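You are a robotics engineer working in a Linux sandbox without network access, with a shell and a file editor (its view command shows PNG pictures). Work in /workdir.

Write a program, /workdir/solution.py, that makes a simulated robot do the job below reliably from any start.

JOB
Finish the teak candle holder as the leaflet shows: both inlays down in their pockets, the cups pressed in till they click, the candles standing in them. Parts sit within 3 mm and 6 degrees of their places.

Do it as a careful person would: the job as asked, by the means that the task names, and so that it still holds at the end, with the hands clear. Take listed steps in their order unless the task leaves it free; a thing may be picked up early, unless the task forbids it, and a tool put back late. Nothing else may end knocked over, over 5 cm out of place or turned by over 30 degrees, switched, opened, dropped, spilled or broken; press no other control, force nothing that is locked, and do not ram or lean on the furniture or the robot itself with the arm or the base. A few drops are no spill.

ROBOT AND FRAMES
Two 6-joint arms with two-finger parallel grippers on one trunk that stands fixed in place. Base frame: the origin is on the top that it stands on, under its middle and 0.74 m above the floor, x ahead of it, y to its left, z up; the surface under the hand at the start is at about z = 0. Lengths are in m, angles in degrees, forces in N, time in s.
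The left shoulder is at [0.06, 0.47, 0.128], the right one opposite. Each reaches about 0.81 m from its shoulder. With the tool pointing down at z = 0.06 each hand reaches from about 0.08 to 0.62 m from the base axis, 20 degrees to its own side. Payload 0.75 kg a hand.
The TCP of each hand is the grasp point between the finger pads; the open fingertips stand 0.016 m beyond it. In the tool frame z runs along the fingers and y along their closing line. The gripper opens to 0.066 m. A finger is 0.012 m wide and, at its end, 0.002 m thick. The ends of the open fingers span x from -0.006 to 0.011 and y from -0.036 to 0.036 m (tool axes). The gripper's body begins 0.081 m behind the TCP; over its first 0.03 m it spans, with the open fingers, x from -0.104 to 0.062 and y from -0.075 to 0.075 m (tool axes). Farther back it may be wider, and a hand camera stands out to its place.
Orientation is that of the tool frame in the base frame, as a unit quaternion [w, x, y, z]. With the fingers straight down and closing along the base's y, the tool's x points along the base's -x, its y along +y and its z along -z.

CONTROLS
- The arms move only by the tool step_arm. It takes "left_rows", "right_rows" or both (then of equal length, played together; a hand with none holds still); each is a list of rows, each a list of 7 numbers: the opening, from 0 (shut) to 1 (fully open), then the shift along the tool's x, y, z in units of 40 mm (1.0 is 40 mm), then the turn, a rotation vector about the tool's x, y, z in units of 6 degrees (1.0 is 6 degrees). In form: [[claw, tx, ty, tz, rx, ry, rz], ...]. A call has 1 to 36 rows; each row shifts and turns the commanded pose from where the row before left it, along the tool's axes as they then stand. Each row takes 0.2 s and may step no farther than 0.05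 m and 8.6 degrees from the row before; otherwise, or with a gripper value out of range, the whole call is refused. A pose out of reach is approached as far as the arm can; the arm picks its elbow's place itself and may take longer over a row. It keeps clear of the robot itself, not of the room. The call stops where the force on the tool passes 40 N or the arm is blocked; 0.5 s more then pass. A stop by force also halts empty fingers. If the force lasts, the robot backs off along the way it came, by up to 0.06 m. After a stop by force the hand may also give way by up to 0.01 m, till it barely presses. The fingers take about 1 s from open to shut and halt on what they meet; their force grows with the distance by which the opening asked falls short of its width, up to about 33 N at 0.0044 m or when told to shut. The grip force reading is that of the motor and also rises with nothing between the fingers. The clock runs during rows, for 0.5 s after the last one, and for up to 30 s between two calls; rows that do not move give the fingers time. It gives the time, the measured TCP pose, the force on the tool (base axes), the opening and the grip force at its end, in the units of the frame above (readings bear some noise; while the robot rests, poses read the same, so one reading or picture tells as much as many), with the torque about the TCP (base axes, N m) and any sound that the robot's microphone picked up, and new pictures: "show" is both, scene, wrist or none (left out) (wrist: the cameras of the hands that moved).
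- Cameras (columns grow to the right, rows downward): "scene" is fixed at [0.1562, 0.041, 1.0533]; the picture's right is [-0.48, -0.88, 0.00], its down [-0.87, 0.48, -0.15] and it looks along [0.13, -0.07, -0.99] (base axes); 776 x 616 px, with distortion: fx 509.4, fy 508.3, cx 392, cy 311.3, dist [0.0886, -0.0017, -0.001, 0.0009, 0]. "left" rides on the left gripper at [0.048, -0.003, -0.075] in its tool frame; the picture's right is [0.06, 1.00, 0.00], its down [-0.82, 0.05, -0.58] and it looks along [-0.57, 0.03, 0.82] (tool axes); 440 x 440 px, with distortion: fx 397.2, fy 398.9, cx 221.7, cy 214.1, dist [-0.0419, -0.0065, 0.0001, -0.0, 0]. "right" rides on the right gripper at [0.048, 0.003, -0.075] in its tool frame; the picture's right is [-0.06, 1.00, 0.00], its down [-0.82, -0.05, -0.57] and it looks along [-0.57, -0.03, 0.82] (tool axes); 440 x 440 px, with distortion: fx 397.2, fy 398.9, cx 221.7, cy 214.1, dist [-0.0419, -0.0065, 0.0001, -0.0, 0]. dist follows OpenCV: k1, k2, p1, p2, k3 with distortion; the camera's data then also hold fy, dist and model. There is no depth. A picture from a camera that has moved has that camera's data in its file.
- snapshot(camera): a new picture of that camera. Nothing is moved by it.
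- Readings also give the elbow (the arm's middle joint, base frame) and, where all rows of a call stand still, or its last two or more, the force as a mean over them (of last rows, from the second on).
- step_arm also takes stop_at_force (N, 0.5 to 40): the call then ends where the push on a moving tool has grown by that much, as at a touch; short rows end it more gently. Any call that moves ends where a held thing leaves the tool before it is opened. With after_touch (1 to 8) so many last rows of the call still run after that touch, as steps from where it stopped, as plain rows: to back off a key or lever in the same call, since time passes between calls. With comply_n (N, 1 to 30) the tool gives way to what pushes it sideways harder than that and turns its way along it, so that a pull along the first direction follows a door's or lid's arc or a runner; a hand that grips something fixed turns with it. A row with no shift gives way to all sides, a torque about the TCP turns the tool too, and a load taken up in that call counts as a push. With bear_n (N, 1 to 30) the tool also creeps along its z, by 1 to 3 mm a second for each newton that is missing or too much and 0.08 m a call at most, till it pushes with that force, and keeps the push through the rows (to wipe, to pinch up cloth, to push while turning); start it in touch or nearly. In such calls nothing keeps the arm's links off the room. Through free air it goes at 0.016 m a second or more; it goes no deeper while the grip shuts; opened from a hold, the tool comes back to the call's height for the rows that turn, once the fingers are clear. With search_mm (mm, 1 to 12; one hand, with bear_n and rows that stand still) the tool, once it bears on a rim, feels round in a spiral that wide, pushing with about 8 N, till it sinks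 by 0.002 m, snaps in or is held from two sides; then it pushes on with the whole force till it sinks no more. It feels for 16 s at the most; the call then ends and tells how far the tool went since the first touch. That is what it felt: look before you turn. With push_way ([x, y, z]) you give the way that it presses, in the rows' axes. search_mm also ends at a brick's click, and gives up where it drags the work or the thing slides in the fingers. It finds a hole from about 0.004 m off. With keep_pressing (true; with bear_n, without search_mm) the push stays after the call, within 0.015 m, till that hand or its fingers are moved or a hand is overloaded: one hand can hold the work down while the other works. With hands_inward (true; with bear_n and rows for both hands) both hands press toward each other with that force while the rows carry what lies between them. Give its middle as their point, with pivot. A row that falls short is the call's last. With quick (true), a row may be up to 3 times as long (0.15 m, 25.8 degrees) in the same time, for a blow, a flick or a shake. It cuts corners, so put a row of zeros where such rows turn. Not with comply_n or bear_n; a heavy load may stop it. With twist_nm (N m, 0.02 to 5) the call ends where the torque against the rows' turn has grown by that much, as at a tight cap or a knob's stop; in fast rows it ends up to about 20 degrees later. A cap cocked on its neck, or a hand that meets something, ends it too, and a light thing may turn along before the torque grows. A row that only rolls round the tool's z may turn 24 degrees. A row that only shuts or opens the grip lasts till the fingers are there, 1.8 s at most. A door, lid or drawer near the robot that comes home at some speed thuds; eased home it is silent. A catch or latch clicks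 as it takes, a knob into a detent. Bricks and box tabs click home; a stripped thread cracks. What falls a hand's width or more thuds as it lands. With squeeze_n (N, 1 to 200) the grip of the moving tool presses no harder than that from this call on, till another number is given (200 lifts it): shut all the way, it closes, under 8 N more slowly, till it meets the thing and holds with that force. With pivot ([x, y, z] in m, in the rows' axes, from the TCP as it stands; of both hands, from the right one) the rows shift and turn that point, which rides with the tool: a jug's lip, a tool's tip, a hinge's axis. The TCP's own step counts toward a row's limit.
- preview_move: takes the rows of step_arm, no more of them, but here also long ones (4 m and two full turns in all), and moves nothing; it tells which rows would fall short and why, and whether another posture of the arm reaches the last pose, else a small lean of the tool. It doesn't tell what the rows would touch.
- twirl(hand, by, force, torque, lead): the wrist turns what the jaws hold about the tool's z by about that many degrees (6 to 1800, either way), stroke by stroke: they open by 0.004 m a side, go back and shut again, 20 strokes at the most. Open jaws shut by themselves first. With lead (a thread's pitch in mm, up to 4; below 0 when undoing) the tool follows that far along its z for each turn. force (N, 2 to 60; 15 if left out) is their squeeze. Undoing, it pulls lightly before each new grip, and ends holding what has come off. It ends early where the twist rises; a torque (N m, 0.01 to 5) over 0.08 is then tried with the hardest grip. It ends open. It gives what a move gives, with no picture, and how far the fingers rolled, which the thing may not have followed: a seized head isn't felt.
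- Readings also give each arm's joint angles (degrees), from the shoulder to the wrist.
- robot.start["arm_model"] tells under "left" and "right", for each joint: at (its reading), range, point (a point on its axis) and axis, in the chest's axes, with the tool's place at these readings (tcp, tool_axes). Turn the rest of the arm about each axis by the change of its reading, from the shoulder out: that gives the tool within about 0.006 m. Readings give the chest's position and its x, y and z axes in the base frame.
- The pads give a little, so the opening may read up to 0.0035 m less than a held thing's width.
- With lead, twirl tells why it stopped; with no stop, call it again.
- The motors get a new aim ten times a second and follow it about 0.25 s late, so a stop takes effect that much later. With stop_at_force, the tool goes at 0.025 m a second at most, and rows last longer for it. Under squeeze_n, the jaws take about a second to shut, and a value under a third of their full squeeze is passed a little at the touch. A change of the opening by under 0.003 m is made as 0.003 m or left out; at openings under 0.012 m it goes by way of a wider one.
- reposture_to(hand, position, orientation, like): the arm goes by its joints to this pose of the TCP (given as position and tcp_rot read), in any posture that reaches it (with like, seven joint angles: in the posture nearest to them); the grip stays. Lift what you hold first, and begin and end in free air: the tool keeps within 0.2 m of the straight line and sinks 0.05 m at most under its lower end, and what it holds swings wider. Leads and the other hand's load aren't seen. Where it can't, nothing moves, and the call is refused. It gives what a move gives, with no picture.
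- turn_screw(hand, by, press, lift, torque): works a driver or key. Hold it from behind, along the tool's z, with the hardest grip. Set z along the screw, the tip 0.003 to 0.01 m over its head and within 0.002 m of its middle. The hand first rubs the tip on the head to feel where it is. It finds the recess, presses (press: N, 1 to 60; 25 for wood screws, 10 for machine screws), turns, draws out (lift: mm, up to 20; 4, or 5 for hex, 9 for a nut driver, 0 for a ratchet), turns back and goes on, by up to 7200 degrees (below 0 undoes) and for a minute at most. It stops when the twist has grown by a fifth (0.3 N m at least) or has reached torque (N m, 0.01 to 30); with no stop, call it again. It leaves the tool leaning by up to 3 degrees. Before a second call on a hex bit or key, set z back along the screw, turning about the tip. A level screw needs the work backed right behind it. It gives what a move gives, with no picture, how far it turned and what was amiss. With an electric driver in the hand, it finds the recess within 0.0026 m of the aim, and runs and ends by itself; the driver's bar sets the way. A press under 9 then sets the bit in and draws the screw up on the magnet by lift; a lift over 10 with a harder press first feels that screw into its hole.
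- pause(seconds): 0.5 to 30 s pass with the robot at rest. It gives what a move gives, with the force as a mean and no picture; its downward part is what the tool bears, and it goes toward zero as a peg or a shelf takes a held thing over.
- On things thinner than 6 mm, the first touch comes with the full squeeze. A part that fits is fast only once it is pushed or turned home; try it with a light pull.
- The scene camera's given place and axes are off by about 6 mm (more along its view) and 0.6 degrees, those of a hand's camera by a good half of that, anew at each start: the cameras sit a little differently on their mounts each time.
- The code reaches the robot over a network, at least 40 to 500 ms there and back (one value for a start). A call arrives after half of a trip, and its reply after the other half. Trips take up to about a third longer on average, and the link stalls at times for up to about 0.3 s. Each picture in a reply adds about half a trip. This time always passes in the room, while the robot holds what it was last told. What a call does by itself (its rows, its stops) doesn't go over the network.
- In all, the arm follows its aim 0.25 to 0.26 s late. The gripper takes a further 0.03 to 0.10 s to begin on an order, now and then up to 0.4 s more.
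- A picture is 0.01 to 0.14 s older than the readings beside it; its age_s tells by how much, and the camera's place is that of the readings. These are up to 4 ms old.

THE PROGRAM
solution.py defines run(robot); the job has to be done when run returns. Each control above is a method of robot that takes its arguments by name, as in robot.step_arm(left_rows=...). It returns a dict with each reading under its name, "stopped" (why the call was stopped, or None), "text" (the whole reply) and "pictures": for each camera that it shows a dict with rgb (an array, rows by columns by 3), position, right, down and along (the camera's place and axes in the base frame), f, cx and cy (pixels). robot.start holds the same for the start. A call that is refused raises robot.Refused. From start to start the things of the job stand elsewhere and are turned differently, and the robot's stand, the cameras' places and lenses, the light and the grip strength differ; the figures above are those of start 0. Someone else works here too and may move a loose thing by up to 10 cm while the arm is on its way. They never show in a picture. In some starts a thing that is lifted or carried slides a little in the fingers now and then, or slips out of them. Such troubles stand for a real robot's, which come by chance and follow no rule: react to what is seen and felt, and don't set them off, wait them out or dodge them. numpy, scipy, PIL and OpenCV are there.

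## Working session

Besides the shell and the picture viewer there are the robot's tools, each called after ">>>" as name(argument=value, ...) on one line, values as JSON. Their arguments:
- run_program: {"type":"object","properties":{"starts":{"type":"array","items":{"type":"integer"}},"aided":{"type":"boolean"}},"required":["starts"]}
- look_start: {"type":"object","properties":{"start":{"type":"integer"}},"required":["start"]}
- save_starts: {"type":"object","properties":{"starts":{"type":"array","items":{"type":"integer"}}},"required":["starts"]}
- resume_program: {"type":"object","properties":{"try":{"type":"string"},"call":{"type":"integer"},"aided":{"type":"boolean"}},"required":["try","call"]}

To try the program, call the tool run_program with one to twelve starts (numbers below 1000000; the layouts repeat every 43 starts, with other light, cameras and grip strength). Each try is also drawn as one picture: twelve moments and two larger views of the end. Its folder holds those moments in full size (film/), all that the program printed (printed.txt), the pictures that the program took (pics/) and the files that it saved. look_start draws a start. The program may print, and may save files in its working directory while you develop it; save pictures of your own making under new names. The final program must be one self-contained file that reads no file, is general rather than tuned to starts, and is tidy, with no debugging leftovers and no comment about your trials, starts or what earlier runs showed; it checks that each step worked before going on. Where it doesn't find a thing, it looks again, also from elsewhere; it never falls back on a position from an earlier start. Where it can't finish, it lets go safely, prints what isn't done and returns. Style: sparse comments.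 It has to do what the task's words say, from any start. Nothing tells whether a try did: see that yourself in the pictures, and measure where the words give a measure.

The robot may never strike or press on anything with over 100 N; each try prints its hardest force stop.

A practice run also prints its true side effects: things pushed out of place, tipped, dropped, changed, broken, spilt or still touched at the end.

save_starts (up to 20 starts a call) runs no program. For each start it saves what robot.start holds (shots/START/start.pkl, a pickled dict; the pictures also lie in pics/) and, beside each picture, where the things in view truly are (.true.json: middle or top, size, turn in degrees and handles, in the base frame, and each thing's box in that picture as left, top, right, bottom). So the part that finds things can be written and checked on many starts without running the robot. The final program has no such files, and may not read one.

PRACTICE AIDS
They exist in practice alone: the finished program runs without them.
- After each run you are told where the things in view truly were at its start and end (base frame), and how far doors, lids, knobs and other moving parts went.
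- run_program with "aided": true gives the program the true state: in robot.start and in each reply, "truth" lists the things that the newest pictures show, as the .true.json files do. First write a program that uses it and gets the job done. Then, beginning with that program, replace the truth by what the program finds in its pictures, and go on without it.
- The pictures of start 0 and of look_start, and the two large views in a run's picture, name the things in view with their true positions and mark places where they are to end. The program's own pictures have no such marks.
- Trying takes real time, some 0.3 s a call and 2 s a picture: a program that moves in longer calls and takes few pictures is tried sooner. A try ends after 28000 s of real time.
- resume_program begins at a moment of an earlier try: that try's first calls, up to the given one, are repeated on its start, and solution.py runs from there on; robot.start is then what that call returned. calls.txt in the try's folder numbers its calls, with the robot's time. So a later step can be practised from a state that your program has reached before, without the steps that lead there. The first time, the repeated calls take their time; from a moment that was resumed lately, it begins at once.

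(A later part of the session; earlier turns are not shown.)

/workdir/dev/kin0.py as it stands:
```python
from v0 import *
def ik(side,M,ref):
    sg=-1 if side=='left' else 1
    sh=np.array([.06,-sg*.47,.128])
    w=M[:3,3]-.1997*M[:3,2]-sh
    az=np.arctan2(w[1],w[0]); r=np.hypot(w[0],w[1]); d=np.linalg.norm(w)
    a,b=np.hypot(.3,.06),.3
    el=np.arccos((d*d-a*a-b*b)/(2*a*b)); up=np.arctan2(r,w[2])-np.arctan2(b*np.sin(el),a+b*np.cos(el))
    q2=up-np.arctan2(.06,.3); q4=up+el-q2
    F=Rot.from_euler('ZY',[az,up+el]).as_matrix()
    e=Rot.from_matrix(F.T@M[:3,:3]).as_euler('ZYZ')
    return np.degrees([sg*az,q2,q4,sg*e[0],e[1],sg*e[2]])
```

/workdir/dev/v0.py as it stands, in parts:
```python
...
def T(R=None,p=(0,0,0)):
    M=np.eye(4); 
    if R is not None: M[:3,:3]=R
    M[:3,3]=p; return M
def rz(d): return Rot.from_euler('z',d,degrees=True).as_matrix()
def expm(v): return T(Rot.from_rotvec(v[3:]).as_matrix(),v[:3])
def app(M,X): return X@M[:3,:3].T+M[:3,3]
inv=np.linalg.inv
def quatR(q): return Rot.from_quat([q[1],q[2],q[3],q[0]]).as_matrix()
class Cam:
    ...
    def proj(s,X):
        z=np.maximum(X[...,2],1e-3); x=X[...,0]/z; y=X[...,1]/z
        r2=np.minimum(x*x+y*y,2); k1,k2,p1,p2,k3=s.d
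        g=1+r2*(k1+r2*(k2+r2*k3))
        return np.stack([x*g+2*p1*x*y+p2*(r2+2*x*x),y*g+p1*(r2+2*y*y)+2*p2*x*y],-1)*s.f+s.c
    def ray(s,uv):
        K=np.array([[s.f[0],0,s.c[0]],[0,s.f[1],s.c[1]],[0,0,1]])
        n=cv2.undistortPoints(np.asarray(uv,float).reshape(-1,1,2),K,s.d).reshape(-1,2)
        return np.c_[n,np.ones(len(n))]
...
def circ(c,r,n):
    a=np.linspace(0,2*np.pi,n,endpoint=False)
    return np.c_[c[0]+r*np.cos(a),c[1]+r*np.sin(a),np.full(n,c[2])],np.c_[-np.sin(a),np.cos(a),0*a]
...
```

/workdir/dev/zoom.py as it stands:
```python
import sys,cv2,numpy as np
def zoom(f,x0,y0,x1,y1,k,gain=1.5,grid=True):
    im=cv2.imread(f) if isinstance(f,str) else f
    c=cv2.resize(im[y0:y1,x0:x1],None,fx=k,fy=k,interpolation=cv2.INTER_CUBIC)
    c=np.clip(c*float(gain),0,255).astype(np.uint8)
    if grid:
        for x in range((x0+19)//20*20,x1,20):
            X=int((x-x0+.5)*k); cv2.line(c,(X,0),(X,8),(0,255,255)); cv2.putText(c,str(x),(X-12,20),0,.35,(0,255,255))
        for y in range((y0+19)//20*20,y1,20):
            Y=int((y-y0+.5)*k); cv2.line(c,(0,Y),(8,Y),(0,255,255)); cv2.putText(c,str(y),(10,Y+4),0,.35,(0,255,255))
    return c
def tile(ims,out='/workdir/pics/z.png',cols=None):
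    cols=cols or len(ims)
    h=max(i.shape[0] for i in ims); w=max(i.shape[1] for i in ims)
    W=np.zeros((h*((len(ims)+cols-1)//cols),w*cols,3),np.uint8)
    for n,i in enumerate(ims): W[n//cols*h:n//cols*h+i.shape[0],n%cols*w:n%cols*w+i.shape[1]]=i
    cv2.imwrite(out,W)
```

View /workdir/pics/z.png

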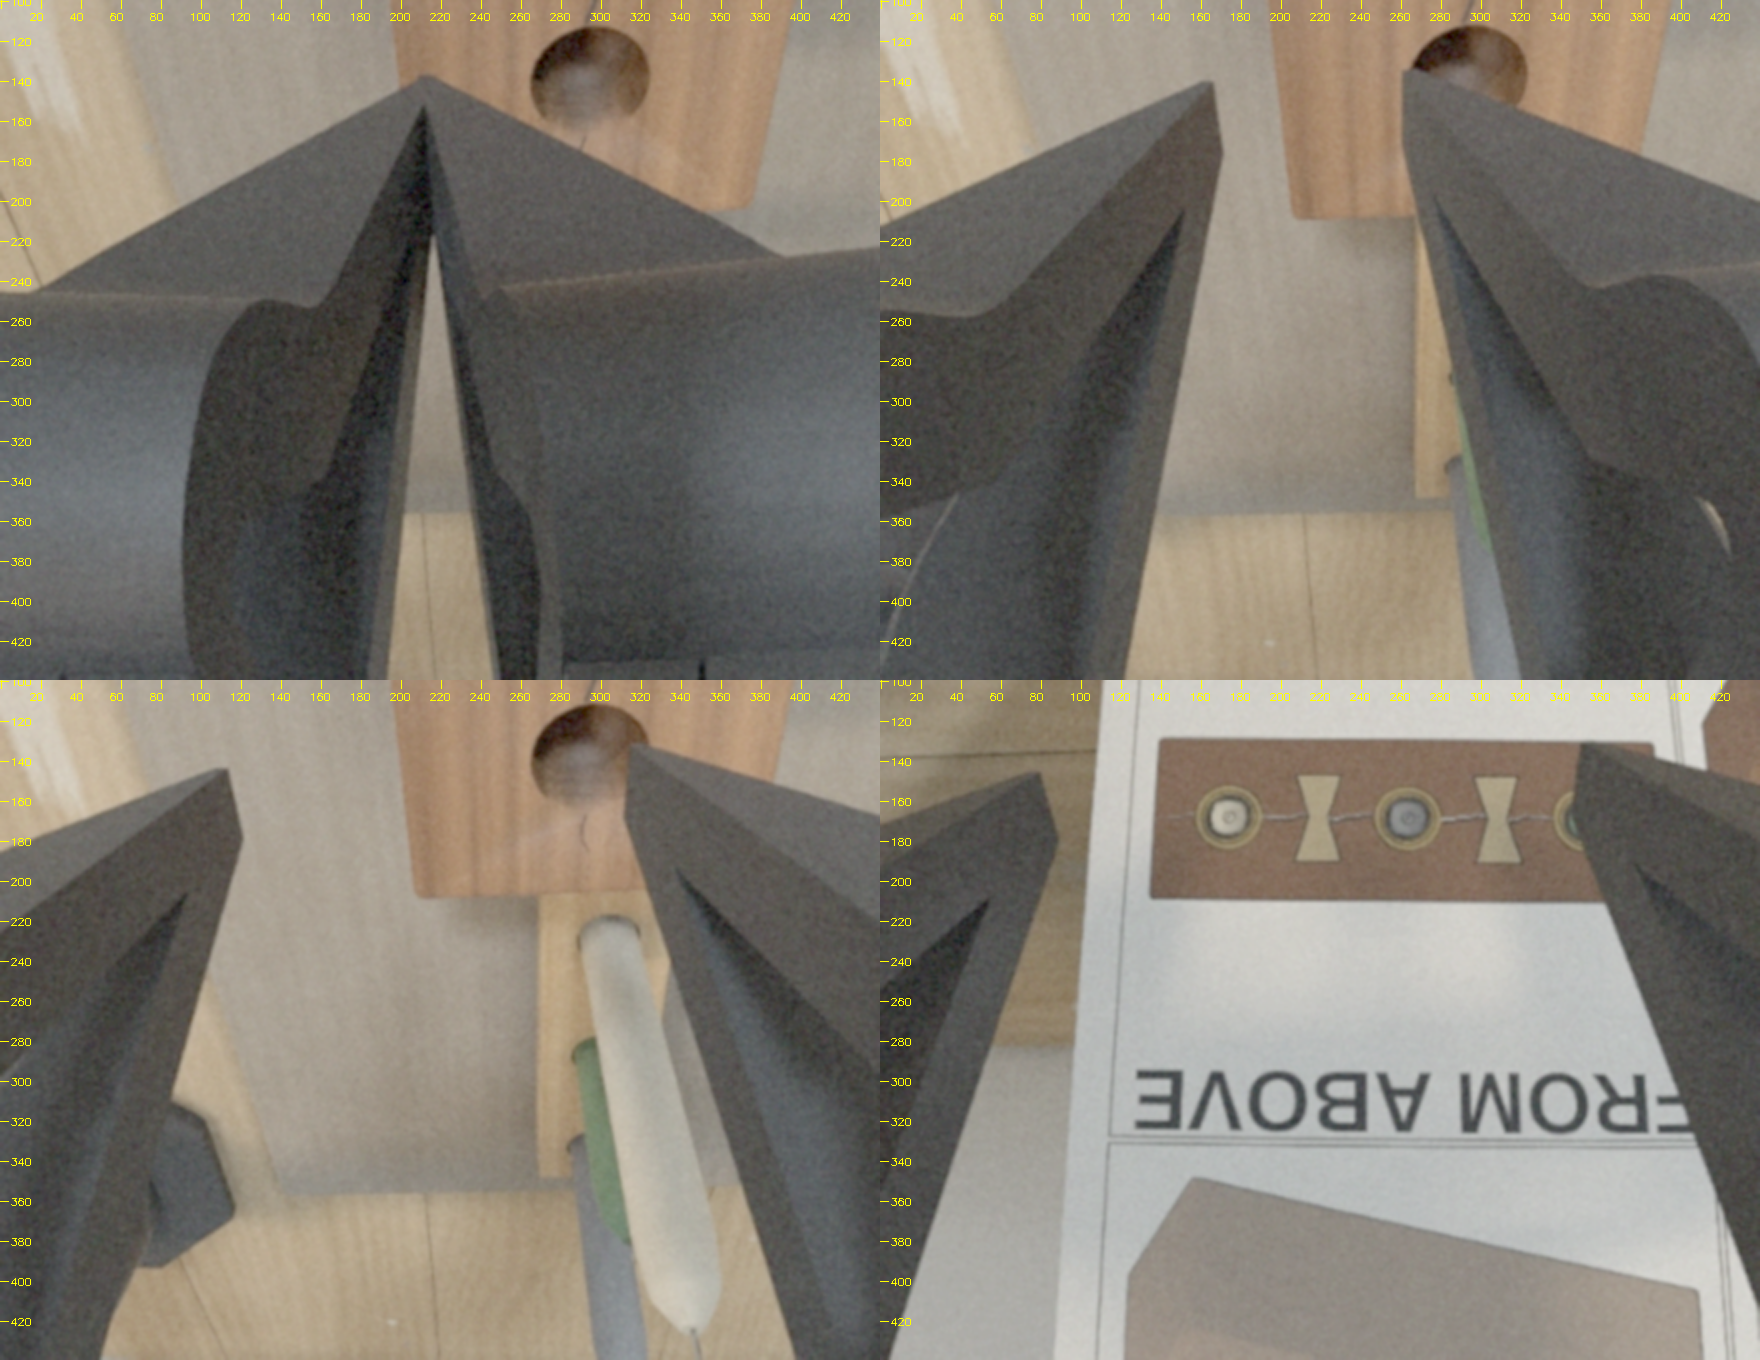

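```bash
cd /workdir; cat > dev/meas4.py <<'E'
import sys; sys.path.insert(0,'dev')
from v0 import *; from zoom import *
np.set_printoptions(precision=2,suppress=True,linewidth=160)
L=pickle.load(open('runs/006_start0/log.pkl','rb'))
r=L[-1]['reply']; c=Cam(r['pictures']['right'])
M0=inv(T(quatR(r['right_tcp_rot']),r['right_position']))@c.T
pts=[(.023,-1,'A',166,140.5),(.023,-1,'B',171,175),(.023,1,'A',261.5,134),(.023,1,'B',261.5,172),(.049,-1,'A',113,144),(.049,-1,'B',121,178),(.049,1,'A',315,131),(.049,1,'B',312,168),(.0661,-1,'A',79,146),(.0661,-1,'B',89,180),(.0661,1,'A',349.5,130),(.0661,1,'B',345.5,166)]
lines=[(.023,-1,'C',122,440),(.023,1,'C',321,440),(.049,1,'C',399,440),(.0661,-1,'C',5,440),(.0661,1,'C',440,408),(0,-1,'C',194,440),(0,1,'C',249,440),(.023,-1,'D',0,208),(.023,1,'D',440,201),(.049,-1,'D',0,184),(.049,1,'D',440,167),(.0661,-1,'D',0,170),(.0661,1,'D',440,153),(0,-1,'D',22,244),(0,1,'D',392,228)]
def f(z):
    V={'A':z[0:3],'B':z[3:6],'C':np.r_[z[6:8],-.04],'D':np.r_[z[8:10],-.025]}; V['E']=V['A']+[0,.001,0]
    M=M0.copy(); M[1,3]+=z[10]; Mi=inv(M)
    g=lambda k,o,s:app(Mi,(V[k]+[0,o/2,0])*[1,s,1])
    res=[]
    for o,s,k,u,v in pts: res+=list(c.proj(g(k,o,s))-[u,v])
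    for o,s,k,u,v in lines:
        a,b=g('B' if k=='C' else 'E',o,s),g(k,o,s); n=np.cross(a,b); res.append(397*c.ray([(u,v)])[0]@n/np.linalg.norm(n))
    return res
s=least_squares(f,[.006,0,.016,-.006,0,.016,-.03,.006,.02,.02,0],x_scale=.001)
print(s.x*1000,np.abs(s.fun).max(),M0)
E
python3 dev/meas4.py
cat > dev/meas5.py <<'E'
import sys; sys.path.insert(0,'dev')
from v0 import *; from zoom import *
np.set_printoptions(precision=2,suppress=True,linewidth=160)
L=pickle.load(open('runs/005_start0/log.pkl','rb'))
E=[e for e in L if e['side']=='left']
cams=[Cam(E[k]['reply']['pictures']['left']) for k in (4,3,2)]
def P(k,X,Y):
    x0,y0=[(130,0),(140,0),(140,40)][k]
    return ((X-612*k)/3.6-.5+x0,Y/3.6-.5+y0)
# circles: 0 lip outer,1 lip inner,2 wall foot,3 flange top,4 flange bottom,5 bore top,6 floor ; walls: 7 socket, 8 spigot
obs=[(0,0,81,448),(0,0,468,470),(0,0,270,402),(0,0,280,514),(0,0,150,412),(0,0,400,420),(0,1,106,448),(0,1,439,466),(0,1,270,413),(0,2,280,190),(0,2,130,225),(0,2,440,240),(0,3,280,128),(0,3,50,205),(0,3,523,238),(0,3,130,150),(0,3,450,170),(0,4,280,97),(0,4,130,122),(0,4,460,140),
(0,7,105,300),(0,7,97,400),(0,7,461,300),(0,7,457,420),(0,8,125,10),(0,8,119,110),(0,8,473,20),(0,8,468,130),
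(1,0,709,437),(1,0,1131,445),(1,0,920,302),(1,0,920,578),(1,1,739,437),(1,1,1102,442),(1,1,920,326),(1,1,920,560),(1,2,920,146),(1,3,920,68),(1,3,687,250),(1,3,1171,255),(1,4,920,48),(1,5,920,494),(1,7,742,300),(1,7,1111,320),
(2,0,1347,330),(2,0,1722,330),(2,0,1535,152),(2,0,1535,505),(2,1,1373,330),(2,1,1695,330),(2,1,1535,181),(2,1,1535,483),(2,2,1540,113),(2,3,1540,49),(2,3,1328,250),(2,3,1739,245),(2,6,1535,327),(2,6,1424,250),(2,6,1650,245)]
def f(z):
    r=[z[0],z[1],z[2],.018,.018,z[3],z[3],z[2],z[4]]; h=[.037,.037,z[5],z[6],z[7],z[8],z[9]]
    res=[]
    for k,j,X,Y in obs:
        c=cams[k]; M=inv(T(None,(.355,.296,.009)))@c.T; M=expm(z[10+6*k:16+6*k])@M
        d=M[:3,:3]@c.ray([P(k,X,Y)])[0]; o=M[:3,3]
        if j<7:
            X3,_=circ((0,0,h[j]),r[j],720); uv=c.proj(app(inv(M),X3)); q=np.array(P(k,X,Y)); i=np.argmin(((uv-q)**2).sum(1)); t=uv[(i+1)%720]-uv[i-1]
            res.append((t[0]*(q-uv[i])[1]-t[1]*(q-uv[i])[0])/np.linalg.norm(t))
        else: res.append((abs(o[0]*d[1]-o[1]*d[0])/np.hypot(*d[:2])-r[j])*3700)
    for k in range(3): res+=list(z[10+6*k:13+6*k]/.01)+list(z[13+6*k:16+6*k]/.03)
    return res
z0=np.r_[.0147,.0125,.0135,.0116,.0135,.02,.017,.015,.033,.017,np.tile([0,.006,0,.025,0,0],3)]
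s=least_squares(f,z0,x_scale=.001)
print('lipo lipi wall bore spigot | zfoot zflangetop zflangebot zbore zfloor',s.x[:10]*1000,np.abs(s.fun).max(),s.x[10:].reshape(3,6)*[1e3,1e3,1e3,57,57,57])
E
python3 dev/meas5.py
python3 - <<'E'
import sys; sys.path.insert(0,'dev')
from zoom import *
P='runs/005_start0/pics/'
tile([zoom(P+'024_right.png',100,0,440,330,2.6,1.8),zoom(P+'023_right.png',60,40,400,370,2.6,1.8)])
E
```

```text
[  7.87   0.08  14.06  -1.84   0.03  13.81 -19.37   4.57  17.32  14.84   1.67] 3.765135366696167 [[-0.06 -0.82 -0.57  0.05]
 [ 1.   -0.05 -0.03  0.  ]
 [-0.   -0.58  0.82 -0.08]
 [ 0.    0.    0.    1.  ]]
lipo lipi wall bore spigot | zfoot zflangetop zflangebot zbore zfloor [14.58 12.55 13.48 11.38 13.47 22.09 20.2  18.07 31.49  7.29] 1.1011892188312649 [[ 5.26  8.02  1.33  1.27 -0.35  0.01]
 [-2.37  4.24 -2.57  0.48  1.24 -0.01]
 [-1.96  2.8   1.17 -0.02  0.66 -0.01]]
```

View /workdir/pics/z.png

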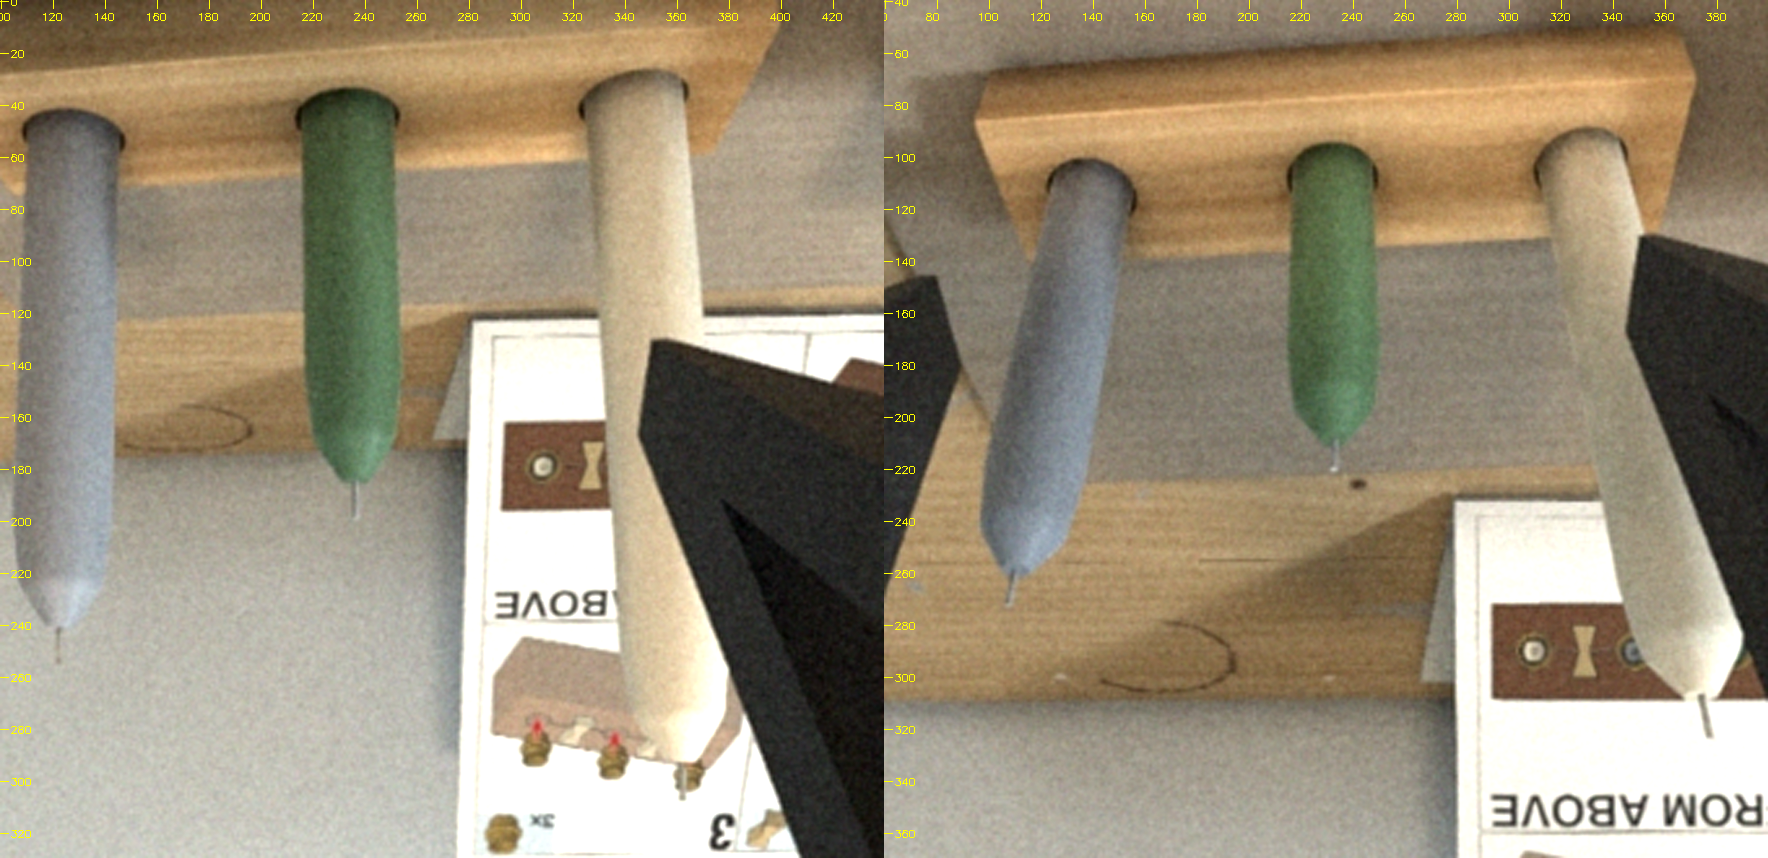

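```bash
cd /workdir; cat > dev/an3.py <<'E'
import sys; sys.path.insert(0,'dev')
from kin0 import *
np.set_printoptions(precision=2,suppress=True,linewidth=200)
def fk(q):
    q=np.radians(q); F=Rot.from_euler('ZY',[q[0],q[1]+q[2]]).as_matrix(); U=Rot.from_euler('ZY',q[:2]).as_matrix()
    R=F@Rot.from_euler('ZYZ',q[3:]).as_matrix()
    return T(R,np.array([.06,-.47,.128])+U@[.06,0,.3]+F@[0,0,.3]+R@[0,0,.1997])
def jac(q):
    M=fk(q); J=[]
    for j in range(6):
        N=fk(q+np.eye(6)[j]*.01); J.append(np.r_[N[:3,3]-M[:3,3],Rot.from_matrix(N[:3,:3]@M[:3,:3].T).as_rotvec()]/np.radians(.01))
    return np.array(J).T
L=pickle.load(open('runs/006_start0/log.pkl','rb'))
E=[];Tq=[]
for e in L[2:146]:
    r=e['reply']; sd=e['side']
    qc=ik(sd,T(e['cR'],e['cp']),0); q=ik(sd,T(quatR(r[sd+'_tcp_rot']),r[sd+'_position']),0)
    E.append(np.radians(qc-q)); Tq.append(jac(q).T@np.r_[r['right_ft_force'],r['right_moment']])
E=np.array(E);Tq=np.array(Tq)
for j in range(6):
    k=np.polyfit(E[:,j],Tq[:,j],1); print(j,k,np.corrcoef(E[:,j],Tq[:,j])[0,1].round(2),'tau',np.percentile(Tq[:,j],[5,95]),'err deg A',np.degrees(np.percentile(E[:72,j],[3,15,85,97])),'B',np.degrees(np.percentile(E[72:,j],[3,15,85,97])))
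# joint offsets against slab views
L=pickle.load(open('runs/005_start0/log.pkl','rb')); S=T(rz(-88),(0.333,-0.075,0.099))
for i,M in pickle.load(open('dev/views0.pkl','rb')):
    e=L[i]; r=e['reply']; sd=e['side']; c=Cam(r['pictures'][sd]); M=M.copy(); M[:3,3]*=96/95
    Tt=T(quatR(r[sd+'_tcp_rot']),r[sd+'_position']); mount=inv(Tt)@c.T
    if sd=='right': mount[:3,3]+=[-.0005,.0017,.002]
    print(i,ik(sd,S@inv(M)@inv(mount),0)-ik(sd,Tt,0),'cmd-read',ik(sd,T(e['cR'],e['cp']),0)-ik(sd,Tt,0))
E
python3 dev/an3.py
```

```text
0 [-47.73  -0.04] -0.61 tau [-0.63  0.51] err deg A [-0.37 -0.3   0.32  0.41] B [-0.43 -0.33  0.24  0.34]
1 [22.12  0.33] 0.28 tau [-1.46  1.35] err deg A [-1.21 -1.07  0.24  0.35] B [-1.75 -1.59 -0.    0.3 ]
2 [-212.44    1.37] -0.8 tau [-3.29  3.35] err deg A [-0.69 -0.32  0.68  0.82] B [-0.65 -0.1   1.16  1.29]
3 [ 5.84 -0.05] 0.14 tau [-0.28  0.19] err deg A [-0.25 -0.07  0.1   0.33] B [-0.07  0.12  0.45  0.52]
4 [88.89  0.64] 0.31 tau [-2.34  2.27] err deg A [-0.5  -0.42 -0.03  0.32] B [-1.01 -0.87 -0.34  0.14]
5 [-7.62 -0.01] -0.7 tau [-0.1  0.1] err deg A [-0.49 -0.19  0.48  0.62] B [-0.64 -0.54  0.09  0.33]
5 [-0.61  1.1  -2.26 -0.27  3.33 -1.9 ] cmd-read [-0.07  0.32 -0.48  0.14 -0.02  0.07]
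6 [-0.62  2.76 -5.51 -0.    5.07 -1.43] cmd-read [-0.42  0.11  0.05  0.45 -0.12  0.22]
7 [-0.35  0.53 -1.19 -0.63  2.59 -1.65] cmd-read [ 0.37 -1.3   0.74 -0.31 -0.54 -0.22]
8 [-0.2   0.3  -0.71 -1.    2.11 -1.42] cmd-read [ 0.3  -0.93  0.49 -0.11 -0.36 -0.27]
9 [-0.24  0.3  -0.66 -1.07  2.12 -1.28] cmd-read [-0.39 -1.06  0.28 -0.01  0.04 -0.39]
10 [-0.4   0.25 -0.64 -1.    2.23 -1.36] cmd-read [-0.24 -0.78  0.14  0.06 -0.18 -0.48]
11 [-0.88  0.73 -1.31 -0.42  2.88 -2.11] cmd-read [-0.15 -0.68  0.05 -0.08 -0.05  0.03]
12 [-0.99  0.57 -1.04 -0.15  2.52 -2.29] cmd-read [-0.16 -0.83 -0.53 -0.05 -0.02 -0.08]
13 [-0.75  0.15 -0.17 -0.15  1.73 -2.03] cmd-read [ 0.04 -0.77  0.33  0.3  -0.24  0.02]
16 [-0.22  0.37 -0.94 -0.73  2.46 -1.61] cmd-read [-0.31  0.38 -0.35  0.16 -0.06  0.29]
26 [-0.47 -0.34 -0.1  -0.2   2.05 -0.24] cmd-read [ 0.05 -0.74 -0.84 -0.14  0.42  0.15]
27 [-0.16 -0.54  0.8  -1.21  0.83  0.37] cmd-read [ 0.24  0.06  0.68  0.1  -0.67 -0.21]
```

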